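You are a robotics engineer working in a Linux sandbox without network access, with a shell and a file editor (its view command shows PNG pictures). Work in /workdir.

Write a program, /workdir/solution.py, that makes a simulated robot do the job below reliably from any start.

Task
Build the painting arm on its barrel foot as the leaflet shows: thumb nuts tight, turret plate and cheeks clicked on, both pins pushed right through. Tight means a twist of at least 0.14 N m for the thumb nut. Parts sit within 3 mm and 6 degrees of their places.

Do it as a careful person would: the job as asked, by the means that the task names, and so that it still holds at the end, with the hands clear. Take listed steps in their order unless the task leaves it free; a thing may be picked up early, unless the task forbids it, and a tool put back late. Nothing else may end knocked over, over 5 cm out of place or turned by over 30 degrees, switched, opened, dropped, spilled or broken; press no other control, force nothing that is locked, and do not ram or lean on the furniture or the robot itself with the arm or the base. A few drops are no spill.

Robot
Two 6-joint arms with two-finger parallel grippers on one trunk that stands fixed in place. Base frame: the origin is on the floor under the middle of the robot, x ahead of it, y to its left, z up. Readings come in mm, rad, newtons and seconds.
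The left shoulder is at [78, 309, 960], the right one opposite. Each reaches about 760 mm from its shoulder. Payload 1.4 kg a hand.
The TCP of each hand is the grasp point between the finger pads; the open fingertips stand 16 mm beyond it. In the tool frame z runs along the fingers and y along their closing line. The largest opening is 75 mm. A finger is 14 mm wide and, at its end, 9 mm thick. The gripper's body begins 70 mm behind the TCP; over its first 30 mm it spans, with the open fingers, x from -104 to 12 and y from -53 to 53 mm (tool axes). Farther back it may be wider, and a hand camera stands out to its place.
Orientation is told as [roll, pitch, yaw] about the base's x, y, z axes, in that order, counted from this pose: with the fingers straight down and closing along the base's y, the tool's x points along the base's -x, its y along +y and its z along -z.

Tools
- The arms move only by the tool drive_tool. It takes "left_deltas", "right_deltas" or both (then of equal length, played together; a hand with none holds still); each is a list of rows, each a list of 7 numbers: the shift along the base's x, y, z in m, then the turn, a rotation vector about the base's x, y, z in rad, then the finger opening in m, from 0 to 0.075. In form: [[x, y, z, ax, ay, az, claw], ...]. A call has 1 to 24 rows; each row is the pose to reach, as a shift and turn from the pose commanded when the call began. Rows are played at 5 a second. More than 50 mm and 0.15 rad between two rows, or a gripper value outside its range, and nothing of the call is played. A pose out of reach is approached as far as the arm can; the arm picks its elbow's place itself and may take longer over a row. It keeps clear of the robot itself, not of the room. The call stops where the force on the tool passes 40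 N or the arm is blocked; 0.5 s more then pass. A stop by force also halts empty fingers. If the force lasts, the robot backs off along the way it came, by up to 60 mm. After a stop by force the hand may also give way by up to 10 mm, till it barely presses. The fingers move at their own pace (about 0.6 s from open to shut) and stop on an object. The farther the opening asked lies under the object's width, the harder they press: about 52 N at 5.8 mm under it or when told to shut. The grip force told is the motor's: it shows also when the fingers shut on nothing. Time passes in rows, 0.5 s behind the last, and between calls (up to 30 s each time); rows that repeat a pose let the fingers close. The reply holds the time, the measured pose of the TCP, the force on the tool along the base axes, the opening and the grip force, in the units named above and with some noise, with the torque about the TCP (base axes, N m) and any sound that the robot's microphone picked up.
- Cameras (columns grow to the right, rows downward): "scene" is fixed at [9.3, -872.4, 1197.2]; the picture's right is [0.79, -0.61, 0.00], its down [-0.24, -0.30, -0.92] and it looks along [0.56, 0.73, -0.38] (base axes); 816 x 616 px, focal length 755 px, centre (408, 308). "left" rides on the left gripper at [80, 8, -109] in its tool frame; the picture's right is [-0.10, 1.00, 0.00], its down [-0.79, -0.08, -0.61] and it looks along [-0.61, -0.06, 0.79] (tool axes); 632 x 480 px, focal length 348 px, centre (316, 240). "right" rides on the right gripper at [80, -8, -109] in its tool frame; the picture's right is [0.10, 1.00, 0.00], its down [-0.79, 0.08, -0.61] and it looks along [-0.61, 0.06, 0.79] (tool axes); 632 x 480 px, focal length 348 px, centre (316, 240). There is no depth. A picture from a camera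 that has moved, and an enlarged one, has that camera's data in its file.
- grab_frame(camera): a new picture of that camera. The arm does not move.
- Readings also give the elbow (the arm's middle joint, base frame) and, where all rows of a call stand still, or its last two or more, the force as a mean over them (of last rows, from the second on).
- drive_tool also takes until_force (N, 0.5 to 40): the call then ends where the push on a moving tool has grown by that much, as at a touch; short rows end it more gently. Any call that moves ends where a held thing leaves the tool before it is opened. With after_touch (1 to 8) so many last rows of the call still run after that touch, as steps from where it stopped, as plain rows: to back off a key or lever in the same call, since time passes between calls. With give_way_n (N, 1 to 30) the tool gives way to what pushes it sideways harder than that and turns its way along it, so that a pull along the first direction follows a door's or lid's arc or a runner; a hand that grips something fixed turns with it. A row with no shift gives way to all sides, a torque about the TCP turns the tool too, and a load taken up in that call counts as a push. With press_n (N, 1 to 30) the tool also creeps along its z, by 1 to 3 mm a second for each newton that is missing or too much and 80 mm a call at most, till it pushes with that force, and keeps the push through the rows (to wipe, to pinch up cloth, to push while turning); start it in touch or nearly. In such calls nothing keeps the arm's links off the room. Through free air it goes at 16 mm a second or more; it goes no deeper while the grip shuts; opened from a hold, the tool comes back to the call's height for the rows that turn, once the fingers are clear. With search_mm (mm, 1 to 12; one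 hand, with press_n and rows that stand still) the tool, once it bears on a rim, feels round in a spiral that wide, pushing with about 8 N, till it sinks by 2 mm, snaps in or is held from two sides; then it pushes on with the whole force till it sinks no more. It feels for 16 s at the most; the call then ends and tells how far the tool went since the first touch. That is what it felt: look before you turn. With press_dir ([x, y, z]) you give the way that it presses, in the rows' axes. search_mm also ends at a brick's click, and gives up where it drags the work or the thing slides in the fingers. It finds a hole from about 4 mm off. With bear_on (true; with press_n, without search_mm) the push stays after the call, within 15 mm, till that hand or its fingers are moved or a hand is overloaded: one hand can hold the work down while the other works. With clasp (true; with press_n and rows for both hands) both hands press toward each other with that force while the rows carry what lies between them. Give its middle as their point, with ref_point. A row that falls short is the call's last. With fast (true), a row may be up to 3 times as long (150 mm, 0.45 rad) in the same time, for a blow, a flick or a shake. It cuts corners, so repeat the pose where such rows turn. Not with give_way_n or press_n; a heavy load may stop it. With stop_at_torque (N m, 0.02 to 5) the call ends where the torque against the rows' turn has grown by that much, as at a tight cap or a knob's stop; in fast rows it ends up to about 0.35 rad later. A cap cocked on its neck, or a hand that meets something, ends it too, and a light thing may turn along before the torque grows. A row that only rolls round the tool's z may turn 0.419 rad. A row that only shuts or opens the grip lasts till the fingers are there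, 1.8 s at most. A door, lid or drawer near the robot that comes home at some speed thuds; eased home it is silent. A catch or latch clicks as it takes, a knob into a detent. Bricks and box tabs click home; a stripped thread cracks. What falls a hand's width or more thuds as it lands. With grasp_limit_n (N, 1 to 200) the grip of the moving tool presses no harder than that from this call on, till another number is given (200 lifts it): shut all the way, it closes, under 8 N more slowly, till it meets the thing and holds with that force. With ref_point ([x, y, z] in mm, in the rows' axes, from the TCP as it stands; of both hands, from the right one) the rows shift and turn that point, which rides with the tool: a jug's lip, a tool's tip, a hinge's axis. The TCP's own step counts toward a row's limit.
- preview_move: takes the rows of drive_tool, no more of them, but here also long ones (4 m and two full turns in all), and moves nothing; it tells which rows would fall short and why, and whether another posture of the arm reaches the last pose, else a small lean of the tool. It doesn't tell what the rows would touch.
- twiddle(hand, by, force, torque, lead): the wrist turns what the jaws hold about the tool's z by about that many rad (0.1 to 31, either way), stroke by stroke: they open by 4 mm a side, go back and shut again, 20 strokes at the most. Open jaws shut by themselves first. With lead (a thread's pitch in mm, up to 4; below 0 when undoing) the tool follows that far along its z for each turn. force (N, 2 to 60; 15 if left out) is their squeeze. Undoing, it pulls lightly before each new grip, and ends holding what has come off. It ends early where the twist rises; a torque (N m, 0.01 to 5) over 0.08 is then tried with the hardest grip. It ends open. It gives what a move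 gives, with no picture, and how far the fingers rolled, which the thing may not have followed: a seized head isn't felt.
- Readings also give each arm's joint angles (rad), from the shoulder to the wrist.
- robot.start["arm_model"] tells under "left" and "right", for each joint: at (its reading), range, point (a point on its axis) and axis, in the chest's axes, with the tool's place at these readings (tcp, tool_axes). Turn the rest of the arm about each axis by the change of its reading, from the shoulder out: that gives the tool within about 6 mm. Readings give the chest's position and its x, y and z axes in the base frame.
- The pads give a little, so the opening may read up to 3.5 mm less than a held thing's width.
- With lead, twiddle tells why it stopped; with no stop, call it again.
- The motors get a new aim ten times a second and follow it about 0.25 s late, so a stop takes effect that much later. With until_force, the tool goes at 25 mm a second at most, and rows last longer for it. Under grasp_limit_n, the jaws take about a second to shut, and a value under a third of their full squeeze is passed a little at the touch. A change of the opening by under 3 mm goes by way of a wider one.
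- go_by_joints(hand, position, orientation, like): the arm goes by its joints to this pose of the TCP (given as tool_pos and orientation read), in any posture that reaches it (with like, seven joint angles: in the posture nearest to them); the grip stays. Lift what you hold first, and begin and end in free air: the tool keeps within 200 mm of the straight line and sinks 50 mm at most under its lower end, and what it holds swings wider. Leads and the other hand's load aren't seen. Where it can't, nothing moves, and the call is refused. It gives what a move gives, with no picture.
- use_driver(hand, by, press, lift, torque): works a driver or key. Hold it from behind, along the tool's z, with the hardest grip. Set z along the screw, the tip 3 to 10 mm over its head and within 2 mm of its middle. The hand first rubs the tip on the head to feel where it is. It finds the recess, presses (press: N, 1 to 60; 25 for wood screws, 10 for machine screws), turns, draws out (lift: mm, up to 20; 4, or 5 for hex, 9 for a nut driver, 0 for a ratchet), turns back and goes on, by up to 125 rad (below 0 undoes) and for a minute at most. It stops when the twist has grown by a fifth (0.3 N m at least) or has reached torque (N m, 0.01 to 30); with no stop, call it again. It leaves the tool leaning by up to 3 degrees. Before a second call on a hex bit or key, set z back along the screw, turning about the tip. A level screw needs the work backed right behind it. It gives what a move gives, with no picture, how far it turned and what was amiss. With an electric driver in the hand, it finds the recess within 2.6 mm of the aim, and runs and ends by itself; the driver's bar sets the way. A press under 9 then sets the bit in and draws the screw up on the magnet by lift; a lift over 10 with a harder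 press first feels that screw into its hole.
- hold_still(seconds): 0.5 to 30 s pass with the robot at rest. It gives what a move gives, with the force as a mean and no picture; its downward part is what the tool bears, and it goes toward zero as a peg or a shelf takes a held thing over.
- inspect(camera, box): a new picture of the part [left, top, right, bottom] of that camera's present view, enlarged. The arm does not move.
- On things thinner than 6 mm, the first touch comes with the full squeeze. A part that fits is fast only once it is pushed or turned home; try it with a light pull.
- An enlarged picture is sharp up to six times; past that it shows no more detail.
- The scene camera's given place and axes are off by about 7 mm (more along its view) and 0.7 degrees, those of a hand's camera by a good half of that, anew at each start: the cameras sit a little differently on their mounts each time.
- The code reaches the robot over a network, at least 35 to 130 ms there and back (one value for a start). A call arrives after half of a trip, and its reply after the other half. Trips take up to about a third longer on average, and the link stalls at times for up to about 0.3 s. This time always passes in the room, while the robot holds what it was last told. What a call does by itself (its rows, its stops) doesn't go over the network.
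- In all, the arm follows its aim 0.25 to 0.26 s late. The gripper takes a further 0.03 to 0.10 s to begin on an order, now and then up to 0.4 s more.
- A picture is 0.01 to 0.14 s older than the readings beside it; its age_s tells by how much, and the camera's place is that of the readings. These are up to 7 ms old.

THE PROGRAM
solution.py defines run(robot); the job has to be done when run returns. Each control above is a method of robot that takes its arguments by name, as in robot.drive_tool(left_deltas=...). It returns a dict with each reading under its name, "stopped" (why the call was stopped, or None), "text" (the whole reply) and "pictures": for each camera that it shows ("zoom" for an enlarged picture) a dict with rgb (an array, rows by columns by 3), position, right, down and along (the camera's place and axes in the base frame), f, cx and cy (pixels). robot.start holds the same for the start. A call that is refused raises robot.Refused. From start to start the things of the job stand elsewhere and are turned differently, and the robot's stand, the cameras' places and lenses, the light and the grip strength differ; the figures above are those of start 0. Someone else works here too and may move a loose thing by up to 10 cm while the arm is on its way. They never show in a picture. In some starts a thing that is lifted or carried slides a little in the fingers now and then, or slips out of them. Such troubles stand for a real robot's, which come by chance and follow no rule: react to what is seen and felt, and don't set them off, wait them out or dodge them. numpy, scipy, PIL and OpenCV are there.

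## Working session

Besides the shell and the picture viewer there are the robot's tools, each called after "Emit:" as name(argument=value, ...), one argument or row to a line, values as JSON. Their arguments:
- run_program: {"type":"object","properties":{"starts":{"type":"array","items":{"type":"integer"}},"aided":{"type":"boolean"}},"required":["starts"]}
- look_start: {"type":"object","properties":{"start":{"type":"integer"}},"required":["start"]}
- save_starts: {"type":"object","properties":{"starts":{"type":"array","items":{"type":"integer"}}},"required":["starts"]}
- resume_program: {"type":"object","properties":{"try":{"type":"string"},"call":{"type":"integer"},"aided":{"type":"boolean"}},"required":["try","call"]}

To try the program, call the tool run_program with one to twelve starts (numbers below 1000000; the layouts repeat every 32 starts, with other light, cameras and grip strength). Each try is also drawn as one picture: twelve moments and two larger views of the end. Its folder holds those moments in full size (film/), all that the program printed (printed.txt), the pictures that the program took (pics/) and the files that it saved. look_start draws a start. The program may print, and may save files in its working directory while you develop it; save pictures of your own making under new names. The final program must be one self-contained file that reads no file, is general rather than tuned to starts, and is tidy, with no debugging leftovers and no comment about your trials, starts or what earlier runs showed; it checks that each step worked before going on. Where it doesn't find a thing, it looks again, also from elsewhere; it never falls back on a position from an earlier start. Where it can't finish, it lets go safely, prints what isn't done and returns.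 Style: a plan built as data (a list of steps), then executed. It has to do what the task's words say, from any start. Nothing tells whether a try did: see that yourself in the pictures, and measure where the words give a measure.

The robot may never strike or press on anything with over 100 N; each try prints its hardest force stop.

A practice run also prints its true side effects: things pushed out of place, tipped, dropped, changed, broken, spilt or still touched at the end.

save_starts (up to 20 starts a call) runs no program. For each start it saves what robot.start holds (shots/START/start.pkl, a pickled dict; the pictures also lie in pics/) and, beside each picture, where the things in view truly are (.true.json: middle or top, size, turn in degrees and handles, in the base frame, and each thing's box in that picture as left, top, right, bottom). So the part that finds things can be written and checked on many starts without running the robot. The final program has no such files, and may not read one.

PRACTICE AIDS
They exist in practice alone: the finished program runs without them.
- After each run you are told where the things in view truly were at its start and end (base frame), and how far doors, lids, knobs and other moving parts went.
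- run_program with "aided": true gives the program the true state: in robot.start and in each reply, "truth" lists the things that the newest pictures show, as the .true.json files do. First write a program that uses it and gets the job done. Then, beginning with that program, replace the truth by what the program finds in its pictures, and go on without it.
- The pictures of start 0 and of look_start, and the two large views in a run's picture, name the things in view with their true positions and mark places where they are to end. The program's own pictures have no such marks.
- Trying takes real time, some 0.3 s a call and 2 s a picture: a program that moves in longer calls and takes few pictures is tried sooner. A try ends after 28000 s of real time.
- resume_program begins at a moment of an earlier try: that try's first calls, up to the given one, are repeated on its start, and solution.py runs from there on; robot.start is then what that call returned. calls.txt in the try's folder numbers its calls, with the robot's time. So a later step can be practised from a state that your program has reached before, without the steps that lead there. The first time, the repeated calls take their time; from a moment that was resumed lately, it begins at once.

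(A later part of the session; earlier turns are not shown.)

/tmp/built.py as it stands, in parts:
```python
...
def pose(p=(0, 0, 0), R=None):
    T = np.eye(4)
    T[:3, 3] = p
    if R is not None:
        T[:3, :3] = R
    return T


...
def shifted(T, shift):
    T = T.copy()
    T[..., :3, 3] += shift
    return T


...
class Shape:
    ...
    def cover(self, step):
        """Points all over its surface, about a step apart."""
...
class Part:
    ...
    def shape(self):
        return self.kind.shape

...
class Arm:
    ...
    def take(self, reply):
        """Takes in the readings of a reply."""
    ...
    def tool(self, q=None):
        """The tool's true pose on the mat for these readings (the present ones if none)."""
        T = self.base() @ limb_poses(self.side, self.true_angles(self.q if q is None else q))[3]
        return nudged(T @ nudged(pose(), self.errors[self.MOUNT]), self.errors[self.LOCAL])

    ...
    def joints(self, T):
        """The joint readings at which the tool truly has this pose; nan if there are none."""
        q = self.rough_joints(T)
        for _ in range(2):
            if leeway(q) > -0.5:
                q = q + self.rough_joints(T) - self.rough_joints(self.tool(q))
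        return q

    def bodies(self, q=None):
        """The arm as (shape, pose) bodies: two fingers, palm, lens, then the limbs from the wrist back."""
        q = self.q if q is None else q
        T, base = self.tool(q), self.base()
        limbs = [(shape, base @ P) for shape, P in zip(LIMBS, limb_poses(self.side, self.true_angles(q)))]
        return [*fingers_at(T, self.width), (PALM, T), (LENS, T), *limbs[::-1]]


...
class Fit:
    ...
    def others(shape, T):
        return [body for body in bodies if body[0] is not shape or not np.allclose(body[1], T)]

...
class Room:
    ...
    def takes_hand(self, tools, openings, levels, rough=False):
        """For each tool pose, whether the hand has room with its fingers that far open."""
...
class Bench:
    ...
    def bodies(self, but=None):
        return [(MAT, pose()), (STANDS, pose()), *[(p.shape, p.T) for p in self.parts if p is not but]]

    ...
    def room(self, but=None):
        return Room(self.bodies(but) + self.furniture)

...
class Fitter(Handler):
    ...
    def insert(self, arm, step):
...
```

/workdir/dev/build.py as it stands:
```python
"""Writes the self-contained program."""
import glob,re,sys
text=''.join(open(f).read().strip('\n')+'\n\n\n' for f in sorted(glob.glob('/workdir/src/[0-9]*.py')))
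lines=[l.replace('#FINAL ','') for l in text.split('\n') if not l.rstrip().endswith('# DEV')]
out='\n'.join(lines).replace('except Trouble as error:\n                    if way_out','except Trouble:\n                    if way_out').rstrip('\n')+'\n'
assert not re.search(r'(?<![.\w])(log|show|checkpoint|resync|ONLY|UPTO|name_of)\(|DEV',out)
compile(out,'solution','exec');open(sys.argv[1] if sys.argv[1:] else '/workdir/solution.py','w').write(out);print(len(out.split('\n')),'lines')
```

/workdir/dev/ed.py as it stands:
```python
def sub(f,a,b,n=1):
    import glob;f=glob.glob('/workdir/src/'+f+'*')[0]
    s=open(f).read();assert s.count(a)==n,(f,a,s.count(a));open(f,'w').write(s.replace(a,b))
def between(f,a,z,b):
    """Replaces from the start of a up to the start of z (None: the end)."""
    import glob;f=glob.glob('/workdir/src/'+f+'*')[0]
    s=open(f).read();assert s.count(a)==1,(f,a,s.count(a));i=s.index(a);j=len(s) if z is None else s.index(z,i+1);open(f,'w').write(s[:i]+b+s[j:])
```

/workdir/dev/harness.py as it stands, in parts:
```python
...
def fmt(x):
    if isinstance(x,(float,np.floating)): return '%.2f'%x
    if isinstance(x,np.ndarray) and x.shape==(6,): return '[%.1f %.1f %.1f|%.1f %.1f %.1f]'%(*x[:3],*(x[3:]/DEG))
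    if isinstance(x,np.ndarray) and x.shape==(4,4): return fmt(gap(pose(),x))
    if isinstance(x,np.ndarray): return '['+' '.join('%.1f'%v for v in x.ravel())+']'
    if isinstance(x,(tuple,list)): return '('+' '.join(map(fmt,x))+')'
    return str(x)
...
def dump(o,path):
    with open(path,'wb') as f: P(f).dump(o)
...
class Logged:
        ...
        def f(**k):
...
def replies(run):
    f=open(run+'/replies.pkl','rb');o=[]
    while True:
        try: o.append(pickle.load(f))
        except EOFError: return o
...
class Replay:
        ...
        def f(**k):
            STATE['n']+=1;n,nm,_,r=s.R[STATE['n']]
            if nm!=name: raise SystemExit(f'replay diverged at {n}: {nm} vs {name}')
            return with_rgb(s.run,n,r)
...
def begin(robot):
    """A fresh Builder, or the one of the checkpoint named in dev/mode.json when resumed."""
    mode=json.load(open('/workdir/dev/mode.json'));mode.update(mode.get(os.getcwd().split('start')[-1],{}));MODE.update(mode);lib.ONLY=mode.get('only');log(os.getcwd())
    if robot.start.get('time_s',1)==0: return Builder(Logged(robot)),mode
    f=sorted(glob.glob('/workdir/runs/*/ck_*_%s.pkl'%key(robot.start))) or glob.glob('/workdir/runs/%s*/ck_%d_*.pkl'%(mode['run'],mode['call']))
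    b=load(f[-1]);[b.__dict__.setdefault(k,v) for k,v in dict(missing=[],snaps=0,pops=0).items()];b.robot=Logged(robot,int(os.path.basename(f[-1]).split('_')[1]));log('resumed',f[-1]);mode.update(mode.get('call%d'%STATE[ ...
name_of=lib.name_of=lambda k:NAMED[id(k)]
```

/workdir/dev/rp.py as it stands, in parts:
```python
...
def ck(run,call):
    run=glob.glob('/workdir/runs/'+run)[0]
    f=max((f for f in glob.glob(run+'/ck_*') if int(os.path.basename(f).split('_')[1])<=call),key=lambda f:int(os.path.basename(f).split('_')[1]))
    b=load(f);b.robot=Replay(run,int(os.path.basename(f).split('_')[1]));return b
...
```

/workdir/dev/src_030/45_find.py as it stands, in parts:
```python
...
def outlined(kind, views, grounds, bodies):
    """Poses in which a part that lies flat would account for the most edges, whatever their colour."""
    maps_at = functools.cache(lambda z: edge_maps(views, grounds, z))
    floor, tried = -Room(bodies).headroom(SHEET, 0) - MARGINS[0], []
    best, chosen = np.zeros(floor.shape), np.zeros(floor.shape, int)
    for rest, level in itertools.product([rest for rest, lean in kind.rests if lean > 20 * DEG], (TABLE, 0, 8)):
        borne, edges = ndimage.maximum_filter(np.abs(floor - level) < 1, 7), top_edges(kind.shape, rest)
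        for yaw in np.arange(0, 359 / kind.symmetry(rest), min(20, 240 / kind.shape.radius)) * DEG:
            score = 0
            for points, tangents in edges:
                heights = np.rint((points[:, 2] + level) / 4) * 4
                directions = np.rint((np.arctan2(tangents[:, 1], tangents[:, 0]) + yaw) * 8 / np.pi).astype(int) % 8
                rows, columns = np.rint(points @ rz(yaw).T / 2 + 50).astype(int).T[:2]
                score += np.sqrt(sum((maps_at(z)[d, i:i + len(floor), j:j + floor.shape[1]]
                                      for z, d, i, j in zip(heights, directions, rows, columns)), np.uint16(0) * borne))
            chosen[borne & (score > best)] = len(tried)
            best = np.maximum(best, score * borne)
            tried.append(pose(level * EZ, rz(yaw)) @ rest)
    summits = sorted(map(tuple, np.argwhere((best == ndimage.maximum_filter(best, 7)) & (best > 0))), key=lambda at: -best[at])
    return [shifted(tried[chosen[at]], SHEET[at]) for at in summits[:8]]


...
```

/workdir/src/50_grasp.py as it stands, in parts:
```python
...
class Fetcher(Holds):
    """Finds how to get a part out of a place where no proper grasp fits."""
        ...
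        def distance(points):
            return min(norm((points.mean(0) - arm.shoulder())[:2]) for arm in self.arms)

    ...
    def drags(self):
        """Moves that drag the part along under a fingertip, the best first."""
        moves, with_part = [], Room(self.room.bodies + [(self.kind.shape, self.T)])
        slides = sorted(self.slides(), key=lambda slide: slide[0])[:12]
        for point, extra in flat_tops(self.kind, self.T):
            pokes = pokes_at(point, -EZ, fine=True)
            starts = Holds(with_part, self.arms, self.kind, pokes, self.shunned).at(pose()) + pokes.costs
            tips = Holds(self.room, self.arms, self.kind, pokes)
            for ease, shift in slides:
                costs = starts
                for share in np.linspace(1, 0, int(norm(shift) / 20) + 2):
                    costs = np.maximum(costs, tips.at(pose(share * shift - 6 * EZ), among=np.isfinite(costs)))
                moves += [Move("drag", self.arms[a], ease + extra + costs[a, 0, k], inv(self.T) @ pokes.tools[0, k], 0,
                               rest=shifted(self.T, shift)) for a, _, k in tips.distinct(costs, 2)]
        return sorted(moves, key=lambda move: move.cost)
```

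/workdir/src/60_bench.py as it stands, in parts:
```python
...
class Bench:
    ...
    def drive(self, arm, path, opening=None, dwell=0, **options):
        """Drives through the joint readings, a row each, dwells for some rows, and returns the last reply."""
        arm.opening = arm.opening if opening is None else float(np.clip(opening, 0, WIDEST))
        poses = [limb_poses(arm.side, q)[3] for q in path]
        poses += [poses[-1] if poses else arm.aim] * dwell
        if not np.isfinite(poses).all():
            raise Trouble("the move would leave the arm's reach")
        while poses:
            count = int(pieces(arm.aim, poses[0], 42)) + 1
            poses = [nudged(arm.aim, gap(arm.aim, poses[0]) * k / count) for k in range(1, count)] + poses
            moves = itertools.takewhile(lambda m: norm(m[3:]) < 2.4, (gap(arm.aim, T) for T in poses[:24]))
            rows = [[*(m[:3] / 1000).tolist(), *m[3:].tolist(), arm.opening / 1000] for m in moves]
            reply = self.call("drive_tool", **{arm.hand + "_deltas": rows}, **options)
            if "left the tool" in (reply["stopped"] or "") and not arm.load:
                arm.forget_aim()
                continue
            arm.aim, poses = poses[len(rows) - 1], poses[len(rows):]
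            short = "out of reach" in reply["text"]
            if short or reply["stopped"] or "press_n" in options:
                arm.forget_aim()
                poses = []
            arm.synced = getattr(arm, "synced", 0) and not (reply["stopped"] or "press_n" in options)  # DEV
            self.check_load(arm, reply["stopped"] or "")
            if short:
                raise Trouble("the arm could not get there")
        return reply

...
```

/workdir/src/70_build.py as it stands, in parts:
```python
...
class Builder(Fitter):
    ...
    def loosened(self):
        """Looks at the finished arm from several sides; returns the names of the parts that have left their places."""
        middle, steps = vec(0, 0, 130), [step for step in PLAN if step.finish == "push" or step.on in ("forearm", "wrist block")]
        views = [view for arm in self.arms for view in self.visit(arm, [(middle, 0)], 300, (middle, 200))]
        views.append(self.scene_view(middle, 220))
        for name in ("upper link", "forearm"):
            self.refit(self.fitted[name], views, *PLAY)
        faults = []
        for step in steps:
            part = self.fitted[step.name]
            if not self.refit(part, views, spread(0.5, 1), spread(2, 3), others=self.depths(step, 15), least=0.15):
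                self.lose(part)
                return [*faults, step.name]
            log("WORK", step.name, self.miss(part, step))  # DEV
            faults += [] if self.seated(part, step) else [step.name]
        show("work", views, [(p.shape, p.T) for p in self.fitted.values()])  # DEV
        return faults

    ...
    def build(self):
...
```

View /workdir/runs/032_start25/film.png

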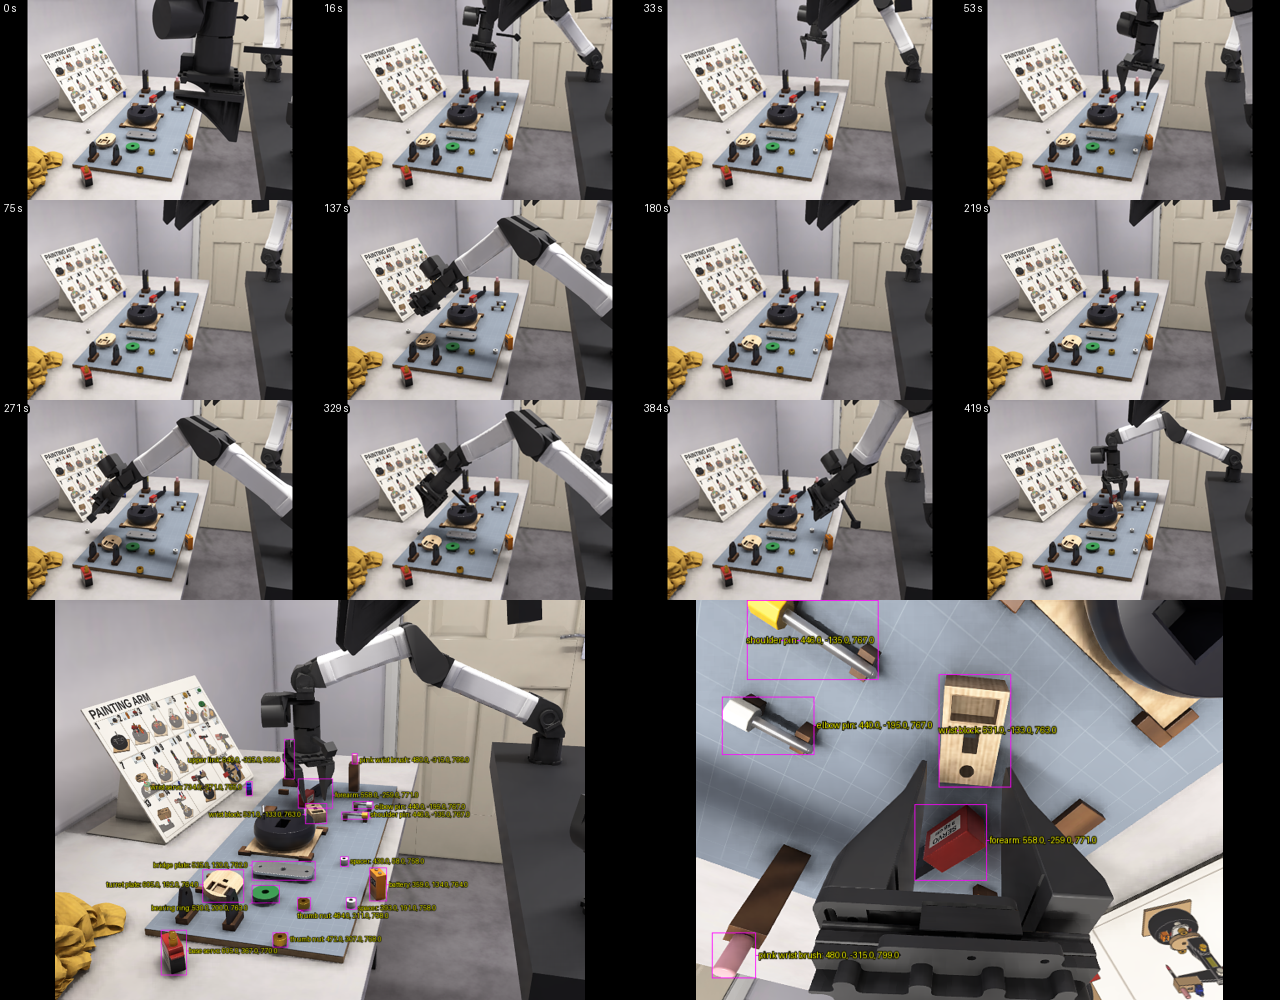

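```bash
cd /workdir && awk '$1>=52 && $1<=70' runs/032_start25/log.txt | cut -c1-220; cat src/25_arm.py
```

```text
53 look left False 0.62 165.80 [-0.8 -0.2 -1.0|0.1 0.0 -0.2] 1.85
54 flips ((0.54 895.37) (0.07 -178.20) (0.12 -118.60) (0.10 -41.87))
54 find FOREARM [14.2 -199.9 16.9] 0 0.54 1324.53 [2.0 -235.9 16.9|-0.0 -0.8 -12.4]
54 FOUND FOREARM [2.0 -235.9 16.9|-0.0 -0.8 -12.4]
54 flips ((0.59 546.68) (0.49 476.49) (0.59 617.03) (0.55 503.20))
54 find BLOCK [-3.9 -107.1 5.1] 0 0.59 883.43 [-2.7 -110.0 0.2|-0.2 -0.3 0.4]
54 FOUND BLOCK [-2.7 -110.0 0.2|-0.2 -0.3 0.4]
54 flips ((0.40 485.85) (0.18 25.71) (0.16 11.20) (0.32 308.41))
54 find SERVO [43.5 370.3 20.6] 0 0.40 860.89 [38.2 379.2 -11.6|0.1 -0.2 -137.5]
54 FOUND SERVO [38.2 379.2 -11.6|0.1 -0.2 -137.5]
54 flips ((0.44 379.58) (0.43 298.33))
54 find BATTERY [-204.0 138.8 5.1] 0 0.44 614.42 [-200.9 139.3 -12.0|0.0 -0.1 122.8]
54 FOUND BATTERY [-200.9 139.3 -12.0|0.0 -0.1 122.8]
54 flips ((0.41 327.63) (0.21 48.30) (0.17 1.46) (0.32 217.89))
54 find WRIST_SERVO [176.2 -265.5 2.6] 0 0.41 584.71 [174.5 -265.8 -11.6|0.7 -1.1 -69.1]
54 FOUND WRIST_SERVO [174.5 -265.8 -11.6|0.7 -1.1 -69.1]
54 flips ((0.60 175.15) (0.29 76.60))
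54 find NUT [-88.0 312.0 7.0] 0 0.60 251.59 [-87.9 312.2 -0.2|0.2 -0.2 -1.6]
54 FOUND NUT [-87.9 312.2 -0.2|0.2 -0.2 -1.6]
54 find NUT [140.7 438.9 17.4] 0 0.00 0.00 [0.0 0.0 0.0|0.0 0.0 0.0]
54 find NUT [139.6 397.1 17.5] 0 0.00 0.00 [0.0 0.0 0.0|0.0 0.0 0.0]
54 flips ((0.51 106.95) (0.24 37.09))
54 find NUT [-93.5 213.9 5.5] 0 0.51 158.79 [-96.0 216.3 -0.1|0.2 -0.0 -2.4]
54 FOUND NUT [-96.0 216.3 -0.1|0.2 -0.0 -2.4]
54 flips ((0.58 164.60))
54 find SPACER [-167.1 196.2 6.0] 0 0.58 238.44 [-166.9 196.4 0.2|-0.0 0.0 -5.0]
54 FOUND SPACER [-166.9 196.4 0.2|-0.0 0.0 -5.0]
54 flips ((0.50 188.26))
54 find SPACER [175.7 111.8 -6.0] 0 0.50 299.70 [175.7 111.8 -11.7|-0.0 -0.2 0.6]
54 FOUND SPACER [175.7 111.8 -11.7|-0.0 -0.2 0.6]
55 CHECKPOINT prepare cpu 44
55 ready battery 2.12 2.12
55 ready base servo 7.32 7.32
55 ready far spacer 2.90 2.90
55 ready near spacer inf inf
55 plan drag left 3.24 0.00 0 [129.5 130.9 -11.7|-0.0 -0.2 0.6] [169.2 110.3 21.4|-88.8 105.8 -39.5]
61 look left False 0.71 94.76 [-1.4 0.0 0.5|-0.1 -0.2 -0.2] 2.56
63 refit SPACER ((0.49 [0.1 -0.2 -0.3|0.3 -0.2 -0.8]) (0.49 [0.1 -0.2 -0.3|0.4 -0.2 -1.3])) 206.40 (0.04 1.65)
63 flips SPACER False ((0.45 123.23))
66 dragged [-46.2 19.1 0.0] [-41.1 15.2 -8.6|-1.0 -1.7 0.1] [3.9 -2.5 1.2]
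67 LOST SPACER [134.7 126.8 -12.0|0.3 -0.4 -0.2]
# ---------------------------------------------------------------- the arms

SIDES = {"right": 1, "left": -1}
DOWN = np.diag([-1.0, 1, -1])
LOW = vec(-2.583, -1.536, 0.035, -1.536, 0.035, -2.059)
HIGH = vec(3.019, 2.059, 3.054, 1.536, 3.107, 2.059)
UPRIGHT, PARKED = vec(0, 0.7, 1.1, 1.3, np.pi / 2, 0), vec(-0.45, -0.15, 1.3, 1.2, np.pi / 2, 0)
WRIST_TO_TCP = vec(44, 0, 166.3)
WIDEST = 75.0
FINGER_SECTIONS = [(16, -5.1, 0, 2.95), (1, -18.3, 0, 5.3), (-14, -32.3, 1, 8.4), (-29, -44.8, 1.75, 15.2),
                   (-42, -62.8, 3.1, 20.1), (-49, -96, 3, 24), (-62, -96, 3, 25)]


def finger(side):
    """One finger with its pad at y = 0."""
    layers = [layer(rect(back, 6.1, side * inner, side * outer), z) for z, back, inner, outer in FINGER_SECTIONS]
    return [np.r_[a, b] for a, b in zip(layers, layers[1:])]


FINGERS = {side: Shape(finger(side)) for side in (1, -1)}
FINGER_STEPS = [(16.3, -7, 8.5), (5.2, -32, 9.7), (-10, -32, 17.5), (-12.7, -53, 17.5), (-33, -81, 23.5), (-47, -96, 26)]
FINGER_BULK = [box(back, 7, 0, outer, z - 24, z) for z, back, outer in FINGER_STEPS]
FINGER_TIP, FINGER_ROOT = Shape(FINGER_BULK[:2], step=2), Shape(FINGER_BULK[2:], step=4)
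PALM = Shape([box(-102, 11, -51, 51, -94, -68), turned(-44, 0, [(29, -92), (29, -192)], n=10),
              box(-94, -70, -18, 18, -112, -92)], step=8)
LENS = Shape([prism(circle(85.7, -120.4, 15.3, 4, 82 * DEG), -20, 20, 1), box(0, 80, -14, 14, -127, -115)], step=8)
LIMBS = [Shape([box(-42, 42, -45, 45, -45, 305)], step=15),
         Shape([np.r_[box(-45, 45, -42, 42, -40, 85), box(200, 282, -42, 42, 22, 96)]], step=15),
         Shape([box(-32, 68, -32, 32, -30, 108)], step=10)]
PLATFORM = Solid(box(-62, 152, -425, 425, -167, -104))
TRUNK = Shape([box(-62, 163, -425, 425, -167, -93), turned(0, 0, [(112, -104), (112, 500)], n=12),
               *mirrored(turned(60, 300, [(62, -104), (62, 50)], n=10), 1)], step=25)


def off_the_trunk(tools):
    """For tool poses as they are read, from the chest, whether the robot lets the hand come that near to its platform."""
    gripper = np.r_[box(-96, 7, -46, 46, -70, -47), box(-32, 7, -30, 30, -10, 5), box(-60, 7, -38, 38, -33, -13)]
    heights = [(points @ tools[:, :3, :3].swapaxes(1, 2) + tools[:, None, :3, 3]) @ PLATFORM.normals.T + PLATFORM.offsets
               for points in (gripper, LENS.hull)]
    return np.all([norm(h.clip(0), axis=2).min(1) > least for h, least in zip(heights, (26, 15))], 0)


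def fingers_at(T, opening):
    return [(FINGERS[side], T @ pose((0, side * opening / 2, 0))) for side in (1, -1)]


def limb_poses(side, q):
    """Upper arm, forearm, wrist and tool for these joint angles, from the chest."""
    A = rz(side * q[0])
    upper = pose(vec(60, -300 * side, 0) + 20 * A[:, 0], A @ ry(q[1]))
    fore = pose(put(upper, (0, 0, 264)), A @ ry(q[1] + q[2] - np.pi / 2))
    W = A @ ry(q[1] + q[2] + q[3] - np.pi)
    wrist = pose(put(fore, (245, 0, 60)) - 74 * W[:, 2], W)
    R = W @ rx(-side * (q[4] - np.pi / 2)) @ rz(-side * q[5]) @ DOWN
    return upper, fore, wrist, pose(wrist[:3, 3] + R @ WRIST_TO_TCP, R)


def joint_axes(side, q):
    """A point on each joint's axis, its direction, and the torque (N m) that the arm's weight puts on it."""
    upper, fore, wrist, tool = limb_poses(side, q)
    points = np.array([(60, -300 * side, 0), upper[:3, 3], fore[:3, 3], put(wrist, (0, 0, 74)), *[wrist[:3, 3]] * 2])
    axes = np.array([side * EZ, *[upper[:3, 1]] * 3, -side * wrist[:3, 0], side * tool[:3, 2]])
    centres = np.r_[(points[1:4] + points[2:5]) / 2, [points[4] + 70 * tool[:3, 2]]]
    borne = vec(1.5, 1.0, 0.5, 0.9) * (vec(1, 2, 3, 5) >= np.arange(6)[:, None])
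    levers = (borne[..., None] * (centres - points[:, None])).sum(1)
    return points, axes, 9.81e-3 * (np.cross(levers, -EZ) * axes).sum(1)


def joints_for(side, T):
    """The joint angles for tool poses (..., 4, 4) from the chest; nan where there are none."""
    R = T[..., :3, :3]
    w = T[..., :3, 3] - R @ WRIST_TO_TCP - (60, -300 * side, 0)
    bearing = np.arctan2(w[..., 1], w[..., 0])
    c, s, U = np.cos(bearing)[..., None], np.sin(bearing)[..., None], R * (-1, 1, -1)
    ahead, left, up = c * U[..., 0, :] + s * U[..., 1, :], c * U[..., 1, :] - s * U[..., 0, :], U[..., 2, :]
    pitch = np.arctan2(ahead[..., 2], up[..., 2])
    front = np.cos(pitch)[..., None] * ahead - np.sin(pitch)[..., None] * up
    r, z = np.hypot(w[..., 0], w[..., 1]) - 20 + 74 * np.sin(pitch), w[..., 2] + 74 * np.cos(pitch)
    forearm_length = np.hypot(245, 60)
    cos = (r * r + z * z - 264 ** 2 - forearm_length ** 2) / (2 * 264 * forearm_length)
    bend = np.where(np.abs(cos) < 0.99, np.arccos(cos.clip(-1, 1)), np.nan)
    shoulder = np.arctan2(r, z) - np.arctan2(forearm_length * np.sin(bend), 264 + forearm_length * cos)
    elbow = bend + np.arctan2(60, 245)
    return np.stack([side * bearing, shoulder, elbow, np.pi + pitch - shoulder - elbow,
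                     np.pi / 2 + side * np.arcsin(left[..., 2].clip(-1, 1)),
                     side * np.arctan2(front[..., 1], front[..., 0])], -1)


def leeway(q):
    """How far the nearest joint is from its end."""
    return np.nan_to_num(np.minimum(q - LOW, HIGH - q).min(-1), nan=-1.0)


class Arm:
    """One arm: where its tool truly is for given joint readings, learned from its camera's pictures.

    The errors are a Kalman filter's state: joint offsets, sag under the arm's weight, the shoulder's place,
    the camera's mount, a local rest that changes slowly with the posture, and the encoders' rounding.
    """
    OFFSET, SAG, BASE, MOUNT, LOCAL, ROUNDING = (slice(k, k + 6) for k in range(0, 36, 6))
    LOCAL_SPREAD, ROUNDING_SPREAD = spread(0.7, 0.12), np.eye(6) * 0.0007 ** 2

    def __init__(self, hand, chest, mount):
        self.hand, self.side, self.chest, self.mount = hand, SIDES[hand], chest, mount
        self.errors = np.zeros(36)
        self.errors[self.SAG] = (0, 0.0008, 0.002, 0.009, 0.025, 0)
        self.cov = block_diag(np.diag((vec(0.6, 0.8, 1.0, 2, 2, 2) * DEG) ** 2),
                              np.diag(vec(0, 0.0006, 0.003, 0.005, 0.01, 0) ** 2), spread((9, 12, 4), 0.5),
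                              spread(1.5, 0.4), self.LOCAL_SPREAD, self.ROUNDING_SPREAD)
        self.q = self.aim = None
        self.aim_checks = 0
        self.opening = self.width = WIDEST
        self.load = None

    def take(self, reply):
        """Takes in the readings of a reply."""
        q = np.delete(reply[self.hand + "_joint angles"], 2)
        self.read = pose(reply[self.hand + "_tool_pos"],
                         Rotation.from_euler("xyz", reply[self.hand + "_orientation"]).as_matrix() @ DOWN)
        self.width = reply[self.hand + "_width"]
        self.force = vec(*reply.get(self.hand + "_mean force", reply[self.hand + "_force"]))
        self.torque = vec(*reply[self.hand + "_wrist_torque"])
        if self.q is not None and (q != self.q).any():
            kept = np.ones(36)
            kept[self.LOCAL], kept[self.ROUNDING] = np.exp(-norm(q - self.q) / 0.5), 0
            self.errors *= kept
            self.cov *= np.outer(kept, kept)
            self.cov[self.LOCAL, self.LOCAL] += (1 - kept[self.LOCAL][0] ** 2) * self.LOCAL_SPREAD
            self.cov[self.ROUNDING, self.ROUNDING] += self.ROUNDING_SPREAD
        self.q = q

    def imagined(self, q, width, load):
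        """The same arm at other joint readings, with another load."""
        arm = copy.copy(self)
        arm.q, arm.width, arm.load = q, width, load
        return arm

    def shoulder(self):
        return put(self.chest, (60, -300 * self.side, 0))

    def forget_aim(self):
        """Takes the commanded pose (from the chest) to be the one that is read."""
        self.aim, self.aim_checks = limb_poses(self.side, self.q)[3], 1

    def check_aim(self):
        """In free air the readings scatter about the commanded pose."""
        self.aim_checks = min(self.aim_checks + 1, 3)
        self.aim = nudged(self.aim, gap(self.aim, limb_poses(self.side, self.q)[3]) / self.aim_checks)

    def aimed(self):
        """The true pose that the tool is commanded to."""
        q = joints_for(self.side, self.aim)
        return self.tool(q if np.isfinite(q).all() else self.q)

    def as_read(self, tools):
        """Roughly the poses from the chest that the readings give for these true tool poses."""
        true, read = self.tool(UPRIGHT), limb_poses(self.side, UPRIGHT)[3]
        return shifted(tools @ pose(R=true[:3, :3].T @ read[:3, :3]), read[:3, 3] - true[:3, 3])

    def true_angles(self, q):
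        e = self.errors
        return q + e[self.OFFSET] + e[self.ROUNDING] * (q is self.q) + e[self.SAG] * joint_axes(self.side, q)[2]

    def base(self):
        return nudged(self.chest, self.errors[self.BASE], self.shoulder())

    def tool(self, q=None):
        """The tool's true pose on the mat for these readings (the present ones if none)."""
        T = self.base() @ limb_poses(self.side, self.true_angles(self.q if q is None else q))[3]
        return nudged(T @ nudged(pose(), self.errors[self.MOUNT]), self.errors[self.LOCAL])

    def slopes(self, pivot):
        """How the tool's pose, about the pivot, changes with the errors."""
        def rigid(R, about):
            return np.block([[R, np.cross(R.T, pivot - about).T], [np.zeros((3, 3)), R]])

        points, axes, torques = joint_axes(self.side, self.true_angles(self.q))
        base, T = self.base(), self.tool()
        points, axes = put(base, points), axes @ base[:3, :3].T
        J = np.r_[np.cross(axes, pivot - points).T, axes.T]
        return np.c_[J, J * torques, rigid(np.eye(3), points[0]), rigid(T[:3, :3], T[:3, 3]),
                     rigid(np.eye(3), T[:3, 3]), J]

    def camera(self):
        """The camera's pose and its covariance."""
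        T = self.tool() @ self.mount
        H = self.slopes(T[:3, 3])
        return T, H @ self.cov @ H.T

    def learn(self, seen, cov):
        """Takes in a measured pose of the camera."""
        before, H = self.errors.copy(), self.slopes(seen[:3, 3])
        gain = self.cov @ H.T @ np.linalg.inv(H @ self.cov @ H.T + cov)
        for _ in range(3):
            self.errors = before + gain @ (gap(self.tool() @ self.mount, seen) + H @ (self.errors - before))
        self.cov = self.cov - gain @ H @ self.cov
        self.cov = (self.cov + self.cov.T) / 2

    def rough_joints(self, T):
        """Joint readings for many true tool poses, good enough to plan with."""
        return joints_for(self.side, inv(self.base()) @ T) - (self.true_angles(UPRIGHT) - UPRIGHT)

    def joints(self, T):
        """The joint readings at which the tool truly has this pose; nan if there are none."""
        q = self.rough_joints(T)
        for _ in range(2):
            if leeway(q) > -0.5:
                q = q + self.rough_joints(T) - self.rough_joints(self.tool(q))
        return q

    def bodies(self, q=None):
        """The arm as (shape, pose) bodies: two fingers, palm, lens, then the limbs from the wrist back."""
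        q = self.q if q is None else q
        T, base = self.tool(q), self.base()
        limbs = [(shape, base @ P) for shape, P in zip(LIMBS, limb_poses(self.side, self.true_angles(q)))]
        return [*fingers_at(T, self.width), (PALM, T), (LENS, T), *limbs[::-1]]
```

```bash
cd /workdir && cat src/40_room.py; cat dev/rp.py dev/mont.py
```

```text
# ---------------------------------------------------------------- room to move

MARGINS, MAP_CELLS = (1.0, 3.0, 7.0, 14.0, 14.0), (1.0, 1.5, 3.0, 4.0, 4.0)
FLOORS = np.r_[np.add(MARGINS[:4], TABLE), 45]    # the last map also leaves room for things that have been moved
MAP_LOW, MAP_HIGH = vec(-700, -760), vec(460, 760)
# The maps for the fingertips, the fingers' roots, the palm and the limbs:
SCANT, TIGHT, ROOMY, WIDE = (0, 0, 1, 1), (0, 1, 2, 2), (1, 2, 3, 2), (4, 4, 4, 3)


@functools.lru_cache(300)
def tops(shape, place, level):
    """The heights of a placed shape, grown by a margin, as (slices, patch) pieces of a map."""
    T, margin, cell, patches = np.reshape(place, (4, 4)), MARGINS[level], MAP_CELLS[level], []
    for solid in shape.solids:
        normals, corners = solid.normals @ T[:3, :3].T, put(T, solid.corners)[:, :2]
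        low, high = ((np.clip(c, MAP_LOW, MAP_HIGH) - MAP_LOW) // cell
                     for c in (corners.min(0) - margin - cell, corners.max(0) + margin + cell))
        x, y = (MAP_LOW[k] + (np.arange(low[k], high[k]) + 0.5) * cell for k in (0, 1))
        top, bottom = np.full((2, len(x), len(y)), vec(1e4, -1e4)[:, None, None], np.float32)
        for n, d in zip(normals, solid.offsets - normals @ T[:3, 3] - margin):
            z = -(n[0] * x[:, None] + n[1] * y + d) / (n[2] if abs(n[2]) > 1e-4 else 1e-4)
            np.minimum(top, z, top) if n[2] >= -1e-4 else np.maximum(bottom, z, bottom)
        patches.append((tuple(map(slice, low.astype(int), high.astype(int))), np.where(top > bottom, top, TABLE)))
    return patches


class Room:
    """The space above a set of bodies, as height maps with narrower and wider margins."""

    def __init__(self, bodies):
        self.bodies, self.maps = bodies, {}

    def heights(self, level):
        if level not in self.maps:
            size = ((MAP_HIGH - MAP_LOW) // MAP_CELLS[level]).astype(int)
            heights = self.maps[level] = np.full(size, FLOORS[level], np.float32)
            for shape, T in self.bodies:
                for where, patch in tops(shape, tuple(T.ravel()), level):
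                    np.maximum(heights[where], patch, heights[where])
        return self.maps[level]

    def headroom(self, points, level):
        heights = self.heights(level)
        i, j = (((points[..., k] - MAP_LOW[k]) / MAP_CELLS[level]).astype(np.int32).clip(0, heights.shape[k] - 1)
                for k in (0, 1))
        return points[..., 2] - heights[i, j]

    def takes(self, poses, points, level):
        """For each pose, whether the points that ride on it are all in the free."""
        rows, points = poses[:, :3].astype(np.float32), np.c_[points, np.ones(len(points))].T.astype(np.float32)
        return np.concatenate([self.headroom((rows[k:k + 200] @ points).swapaxes(1, 2), level).min(1) > 0
                               for k in range(0, len(rows), 200)] + [np.zeros(0, bool)])

    def takes_hand(self, tools, openings, levels, rough=False):
        """For each tool pose, whether the hand has room with its fingers that far open."""
        free, halves = np.ones(len(tools), bool), np.minimum(np.reshape(openings, (-1, 1)), WIDEST) / 2
        for shape, step, level, side in ((FINGER_TIP, 3.5, levels[0], 1), (FINGER_TIP, 3.5, levels[0], -1),
                                         (PALM, 11, levels[2], 0), (LENS, 11, levels[2], 0),
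                                         (FINGER_ROOT, 6, levels[1], 1), (FINGER_ROOT, 6, levels[1], -1)):
            poses = shifted(tools, side * halves * tools[:, :3, 1])[free]
            free[free] = self.takes(poses, (shape.hull if rough else shape.cover(step)) * (1, side or 1, 1), level)
        return free

    def takes_limbs(self, arm, path, level):
        """Whether the forearm and the wrist have room at all these joint readings."""
        errors = arm.true_angles(path[0]) - path[0]
        limbs = arm.base() @ np.array([limb_poses(arm.side, q + errors) for q in path])
        return all(self.takes(limbs[:, k], LIMBS[k].cover(15), level).all() for k in (1, 2))

    def takes_path(self, arm, path, levels, openings):
        """Whether the arm, with what it holds, can pass through these joint readings."""
        read = [arm.base() @ limb_poses(arm.side, q)[3] for q in path]
        ends = [arm.tool(path[k]) @ inv(read[k]) for k in (0, -1)]
        tools = np.array([(ends[0] + share * (ends[1] - ends[0])) @ T for share, T in zip(np.linspace(0, 1, len(path)), read)])
        return (all(self.takes_hand(tools, opening, levels).all() for opening in openings)
                and self.takes_limbs(arm, path, levels[3])
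                and (not arm.load or self.takes(tools @ arm.load.in_hand, arm.load.shape.cover(4), levels[0]).all()))

    def exits(self, arm, q, opening, hemmed_in=False):
        """Ways up into the open from these joint readings: (length, joint readings to pass)."""
        T, found = arm.tool(q), []
        firsts = [T] if arm.load else [T, backed(T, 40)]
        if hemmed_in:
            firsts += [shifted(T, step) for far in (12, 25) for step in layer(circle(0, 0, far, 8), 8)]
        for first in firsts:
            out, levels = [] if first is T else [arm.joints(first)], SCANT if hemmed_in else TIGHT
            if out and not (leeway(out[0]) > 0.04 and self.takes_path(arm, np.array(out), TIGHT, [opening])):
                continue
            start, length = [q, *out][-1], norm(gap(T, first)[:3])
            found.append((length, out))
            for lift in (30, 60, 100, 150, 220):
                up = raised(arm, start, lift)
                if up is not None and self.takes_path(arm, joint_line(arm, start, up)[1:], levels, [opening]):
                    found.append((length + lift, [*out, up]))
            if len(found) > (12 if hemmed_in else 2):
                break
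        return found

    def route(self, arm, goal, opening, levels=WIDE, hemmed_in=False):
        """The legs (joint readings, opening) of a way to the goal, as low as is safe; None if there is none."""
        pairs = sorted(itertools.product(self.exits(arm, arm.q, arm.width, hemmed_in), self.exits(arm, goal, opening)),
                       key=lambda pair: pair[0][0] + pair[1][0])
        for detour in ([], [PARKED]):
            for (_, out), (_, back_in) in pairs:
                down = [*detour, *back_in[::-1], goal]
                across = [[arm.q, *out][-1], *down[:len(detour) + 1]]
                if all(self.takes_path(arm, joint_line(arm, a, b), levels, {arm.width, opening})
                       for a, b in itertools.pairwise(across)):
                    return [(q, None) for q in out] + [(q, None if arm.load else opening) for q in down]
        return None

    def passable(self, arm, tools, opening, load=None):
        """Whether the arm has a way from its parking place to the first tool pose, and room for its limbs in all."""
        path = [arm.joints(T) for T in tools]
        return (leeway(np.array(path)).min() > 0.04
                and self.takes_limbs(arm, path, TIGHT[3])
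                and self.route(arm.imagined(PARKED, opening, load), path[0], opening) is not None)


def pieces(A, B, step):
    """In how many steps of that length a move between two poses is made; a turn counts at an arm of 300 mm."""
    move = gap(A, B)
    return max(norm(move[:3]), 300 * norm(move[3:])) / step


def joint_line(arm, a, b, step=12.0):
    tools = [limb_poses(arm.side, q)[3] for q in np.linspace(a, b, 7)]
    return np.linspace(a, b, int(6 * max(pieces(A, B, step) for A, B in zip(tools, tools[1:]))) + 2)


def raised(arm, q, lift):
    """The joint readings with the tool that much higher, and nearer to the shoulder if need be."""
    T = arm.tool(q)
    inward = unit((arm.shoulder() - T[:3, 3]) * (1, 1, 0))
    for share in (0, 0.3, 0.6, 1, -0.3):
        up = arm.joints(shifted(T, lift * (EZ + share * inward)))
        if leeway(up) > 0.04:
            return up
    return None


"""state(run, call): the Builder replayed from the last checkpoint up to the first Trouble/divergence at or after that call."""
from harness import *
class Halt(BaseException): pass
def ck(run,call):
    run=glob.glob('/workdir/runs/'+run)[0]
    f=max((f for f in glob.glob(run+'/ck_*') if int(os.path.basename(f).split('_')[1])<=call),key=lambda f:int(os.path.basename(f).split('_')[1]))
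    b=load(f);b.robot=Replay(run,int(os.path.basename(f).split('_')[1]));return b
def state(run,call):
    b=ck(run,call);lib.checkpoint=lambda *a:None;lib.show=lambda *a:None;lib.ONLY=None;lib.UPTO=None;old=lib.log
    def lg(*a):
        old(*a)
        if a[0]=='TROUBLE' and STATE['n']>=call: raise Halt
    lib.log=lg
    try: b.build()
    except (Halt,SystemExit,KeyError) as e: print('halt',STATE['n'],repr(e))
    lib.log=old
    return b
"""mont.py RUN name name ...: overlays (prefix match) two abreast -> view/a.png"""
import cv2,glob,numpy as np,sys
p=glob.glob('runs/'+sys.argv[1])[0]+'/ov/'
fs=[glob.glob(p+a.replace(':','_*_')+'*')[0] for a in sys.argv[2:]]
n=2 if len(fs)<5 else 3;w,h=(632,480) if n==2 else (500,380)
ims=[cv2.resize(cv2.imread(f),(w,h),interpolation=cv2.INTER_AREA) for f in fs];ims+=[ims[0]*0]*(-len(ims)%n)
cv2.imwrite('view/a.png',np.vstack([np.hstack(ims[k:k+n]) for k in range(0,len(ims),n)]))
```

```bash
cd /workdir && cat > dev/t_drag.py <<'EOF'
from rp import *
b=ck('032_start25',55);R={x[0]:x for x in replies('/workdir/runs/032_start25')}
tur=[p for p in b.parts if p.kind is TURRET][0];arm=b.arms[1];print(arm.hand)
class Stop(BaseException): pass
old=lib.log
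def lg(*a):
    if a[0]=='dragged': raise Stop
lib.log=lg;lib.checkpoint=lambda *a:None;lib.show=lambda *a:None;lib.ONLY=None;lib.UPTO=None
try: b.build()
except Stop: pass
pts=put(tur.T,tur.shape.cover(2))
for n in range(60,68):
    if R[n][1]!='drive_tool': continue
    arm.take(R[n][3]);T=arm.tool()
    rows=R[n][2][arm.hand+'_deltas']
    print(n,len(rows),np.round(rows[-1],3),fmt(T),'z',T[:3,2].round(2),'x',T[:3,0].round(2),arm.force,arm.width)
    for nm,(s,P) in zip('f1 f2 palm lens wrist fore upper'.split(),arm.bodies()):
        d=s.distance(put(inv(P),pts));print('   ',nm,round(d.min(),1),put(inv(T),pts[d.argmin()]).round(0),end=';')
    print()
EOF
python dev/t_drag.py; ls runs/032_start25/film | head -30; cat /tmp/mock.txt | head -30
```

```text
left
64 8 [ 0.04 -0.   -0.05  0.01 -0.   -0.01  0.  ] [171.6 109.4 30.8|-88.1 105.3 -40.1] z [ 0.75 -0.   -0.66] x [-0.12 -0.98 -0.13] [-1.62  0.51  1.27] 0.1
    f1 38.5 [-39.  69. -50.];    f2 67.7 [-50.  68. -47.];    palm 18.1 [-38.  69. -51.];    lens 59.1 [-30.  72. -56.];    wrist 59.4 [-26.  92. -78.];    fore 111.7 [-26.  79. -64.];    upper 231.9 [-75. 110. -90.];
65 10 [-0.    0.   -0.02  0.    0.   -0.    0.  ] [175.1 108.4 16.1|-87.2 104.7 -41.7] z [ 0.77 -0.01 -0.64] x [-0.12 -0.98 -0.13] [ 0.63 -0.07  2.95] 0.1
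    f1 22.8 [-41.  58. -64.];    f2 60.2 [-51.  60. -59.];    palm 6.8 [-49.  58. -61.];    lens 47.1 [-36.  61. -68.];    wrist 46.8 [-42.  79. -88.];    fore 92.8 [-36.  79. -89.];    upper 210.1 [ -77.   99. -105.];
66 13 [-0.05  0.02 -0.    0.    0.   -0.    0.  ] [128.0 125.2 12.4|-87.5 104.9 -41.8] z [ 0.77 -0.02 -0.64] x [-0.12 -0.98 -0.12] [ 3.87 -2.49  1.22] 0.1
    f1 6.8 [-31.  23. -30.];    f2 23.7 [-41.  22. -27.];    palm 1.8 [-24.  53. -66.];    lens 44.5 [-34.  58. -70.];    wrist 59.2 [-66.  64. -71.];    fore 131.4 [-66.  64. -71.];    upper 338.2 [-66.  64. -71.];
67 7 [-0.01 -0.    0.04 -0.02 -0.03  0.    0.  ] [107.1 126.4 44.2|-87.6 105.5 -41.4] z [ 0.76 -0.02 -0.65] x [-0.13 -0.98 -0.12] [ 3.68 -0.85 -1.4 ] 0.1
    f1 28.6 [-39.  33.  10.];    f2 32.3 [-39.  33.  10.];    palm 34.0 [-63.  75. -34.];    lens 81.0 [-63.  75. -34.];    wrist 96.2 [-63.  75. -34.];    fore 169.1 [-63.  75. -34.];    upper 397.8 [-63.  75. -34.];
00_0s.png
01_16s.png
02_33s.png
03_53s.png
04_75s.png
05_137s.png
06_180s.png
07_219s.png
08_271s.png
09_329s.png
10_384s.png
11_419s.png
battery 0
base servo 18
far spacer 38
near spacer 59
bridge plate 80
far thumb nut 99
near thumb nut 163
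bearing ring 227
turret plate 244
far cheek 262
near cheek 279
upper link 300
shoulder pin 326
forearm 374
elbow pin 413
wrist block 444
wrist servo 478
brush 498
inspect 531
A clicked part popped, and was not heard to click again.
done 535
```

```bash
cd /workdir && cat > dev/e39.py <<'EOF'
from ed import *
sub('50','''                    costs = np.maximum(costs, tips.at(pose(share * shift - 6 * EZ), among=np.isfinite(costs)))
''','''                    here = tips.at(pose(share * shift - 6 * EZ), among=np.isfinite(costs))
                    ok = np.isfinite(here).any((0, 1))
                    sunk = shifted(pokes.tools[0, ok], share * shift - 9 * EZ)
                    here[..., ok] += 2.5 * ~self.others.takes_hand(sunk, 0, ROOMY)
                    costs = np.maximum(costs, here)
''')
sub('40','''        tools = np.array([(ends[0] + share * (ends[1] - ends[0])) @ T for share, T in zip(np.linspace(0, 1, len(path)), read)])
''','''        tools = np.linspace(*ends, len(path)) @ read
''')
sub('70','''        middle, steps = vec(0, 0, 130), [step for step in PLAN if step.finish == "push" or step.on in ("forearm", "wrist block")]
''','''        middle = vec(0, 0, 130)
        steps = [step for step in PLAN if step.finish == "push" or step.on in ("forearm", "wrist block")]
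''')
sub('45','''    summits = sorted(map(tuple, np.argwhere((best == ndimage.maximum_filter(best, 7)) & (best > 0))), key=lambda at: -best[at])
''','''    peaks = (best == ndimage.maximum_filter(best, 7)) & (best > 0)
    summits = sorted(map(tuple, np.argwhere(peaks)), key=lambda at: -best[at])
''')
EOF
python dev/e39.py && grep -n 'peaks' src/45_find.py; cat > dev/t_drag2.py <<'EOF'
from rp import *
for run in ('032_start25','032_start24'):
    b=ck(run,58)
    for p in b.parts:
        if p.kind in (SPACER,FOREARM) and p.T[0,3]>125:
            t=time.process_time();f=Fetcher(b.room(p),b.arms,p.kind,p.T)
            ms=f.drags();print(run,name_of(p.kind),fmt(p.T),'%.0f s'%(time.process_time()-t))
            for m in ms[:4]: print('   ',m.arm.hand,round(m.cost,2),fmt(gap(p.T,m.rest)[:3]),fmt(p.T@m.grasp),'elbow %.2f'%m.arm.joints(p.T@m.grasp)[2])
EOF
python dev/t_drag2.py
```

```text
43:def peaks(share, places, least, most):
71:        found[colour] = peaks(share * (1 - SEARCHED[..., 2] / 250), SEARCHED, 0.15, 10)
91:    return {colour: peaks(ndimage.gaussian_filter(share, (1, 1, 0)), places, 0.3, 5) for colour, share in shares.items()}
105:    return peaks(hits / (seen + 1), places - 6 * EZ, 0.04, 6)
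153:    peaks = (best == ndimage.maximum_filter(best, 7)) & (best > 0)
154:    summits = sorted(map(tuple, np.argwhere(peaks)), key=lambda at: -best[at])
032_start25 SPACER [175.7 111.8 -11.7|-0.0 -0.2 0.6] 17 s
    left 5.37 [-46.2 19.1 0.0] [169.3 112.5 22.8|85.3 97.3 20.3] elbow 0.61
    left 5.74 [-46.2 19.1 0.0] [169.2 110.3 21.4|-88.8 105.8 -39.5] elbow 0.63
    left 7.0 [-18.5 7.7 0.0] [169.3 112.5 22.8|85.3 97.3 20.3] elbow 0.61
    left 7.27 [-46.2 -19.1 0.0] [169.0 111.2 21.4|-82.4 112.4 -42.9] elbow 0.59
032_start24 FOREARM [158.0 -272.7 -3.2|116.2 -16.5 114.5] 10 s
    right 2.43 [0.0 50.0 0.0] [149.0 -275.8 22.4|-70.1 127.8 -45.9] elbow 0.90
    right 2.46 [0.0 50.0 0.0] [152.3 -248.7 20.0|6.0 136.4 -11.9] elbow 0.79
    right 2.63 [0.0 80.0 0.0] [149.0 -275.8 22.4|-70.1 127.8 -45.9] elbow 0.90
    right 3.0 [0.0 50.0 0.0] [136.1 -295.3 30.2|-63.7 136.7 -45.0] elbow 0.74
032_start24 SPACER [130.9 22.0 -12.0|0.4 0.0 -2.1] 15 s
    right 5.62 [-0.0 -160.0 0.0] [125.3 18.4 21.0|44.3 140.5 58.2] elbow 0.67
    right 5.98 [-0.0 -160.0 0.0] [125.3 18.4 21.0|44.3 140.5 58.2] elbow 0.67
    right 6.01 [-0.0 -120.0 0.0] [125.3 18.4 21.0|44.3 140.5 58.2] elbow 0.67
    right 6.21 [-0.0 -160.0 0.0] [125.3 18.4 21.0|44.3 140.5 58.2] elbow 0.67
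```

```bash
cd /workdir && python - <<'EOF'
import sys;sys.path.insert(0,'dev')
from ed import *
sub('45','''    peaks = (best == ndimage.maximum_filter(best, 7)) & (best > 0)
    summits = sorted(map(tuple, np.argwhere(peaks)), key=lambda at: -best[at])
''','''    highest = (best == ndimage.maximum_filter(best, 7)) & (best > 0)
    summits = sorted(map(tuple, np.argwhere(highest)), key=lambda at: -best[at])
''')
import json,time
json.dump({"cap":2600,"until":time.time()+8400},open('/workdir/dev/mode.json','w'))
EOF
ls runs | sed 's/.*start//' | sort -n | uniq | tr '\n' ' '; ls shots | sort -n | tr '\n' ' '; df -h /workdir | tail -1; timeout 100 python dev/t_mock.py 2 2>&1 | tail -3; rm -rf dev/src_033; cp -r src dev/src_033; python dev/build.py /tmp/built.py
```

```text
0 1 2 3 4 5 6 7 8 9 10 11 12 13 14 15 16 17 18 19 20 21 22 23 24 25 26 27 41 44 73 105 128 129 130 131 133 134 135 136 137 139 141 143 0 1 2 3 4 5 6 7 8 9 10 11 12 13 14 15 32 33 34 35 36 37 38 39 40 41 42 43 44 45 46 47 64 65 66 67 68 69 70 71 72 73 74 75 76 77 78 79 96 97 98 99 100 101 102 103 /dev/vda        252G   14G   68G  18% /
inspect 531
A clicked part popped, and was not heard to click again.
done 535
2975 lines
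```

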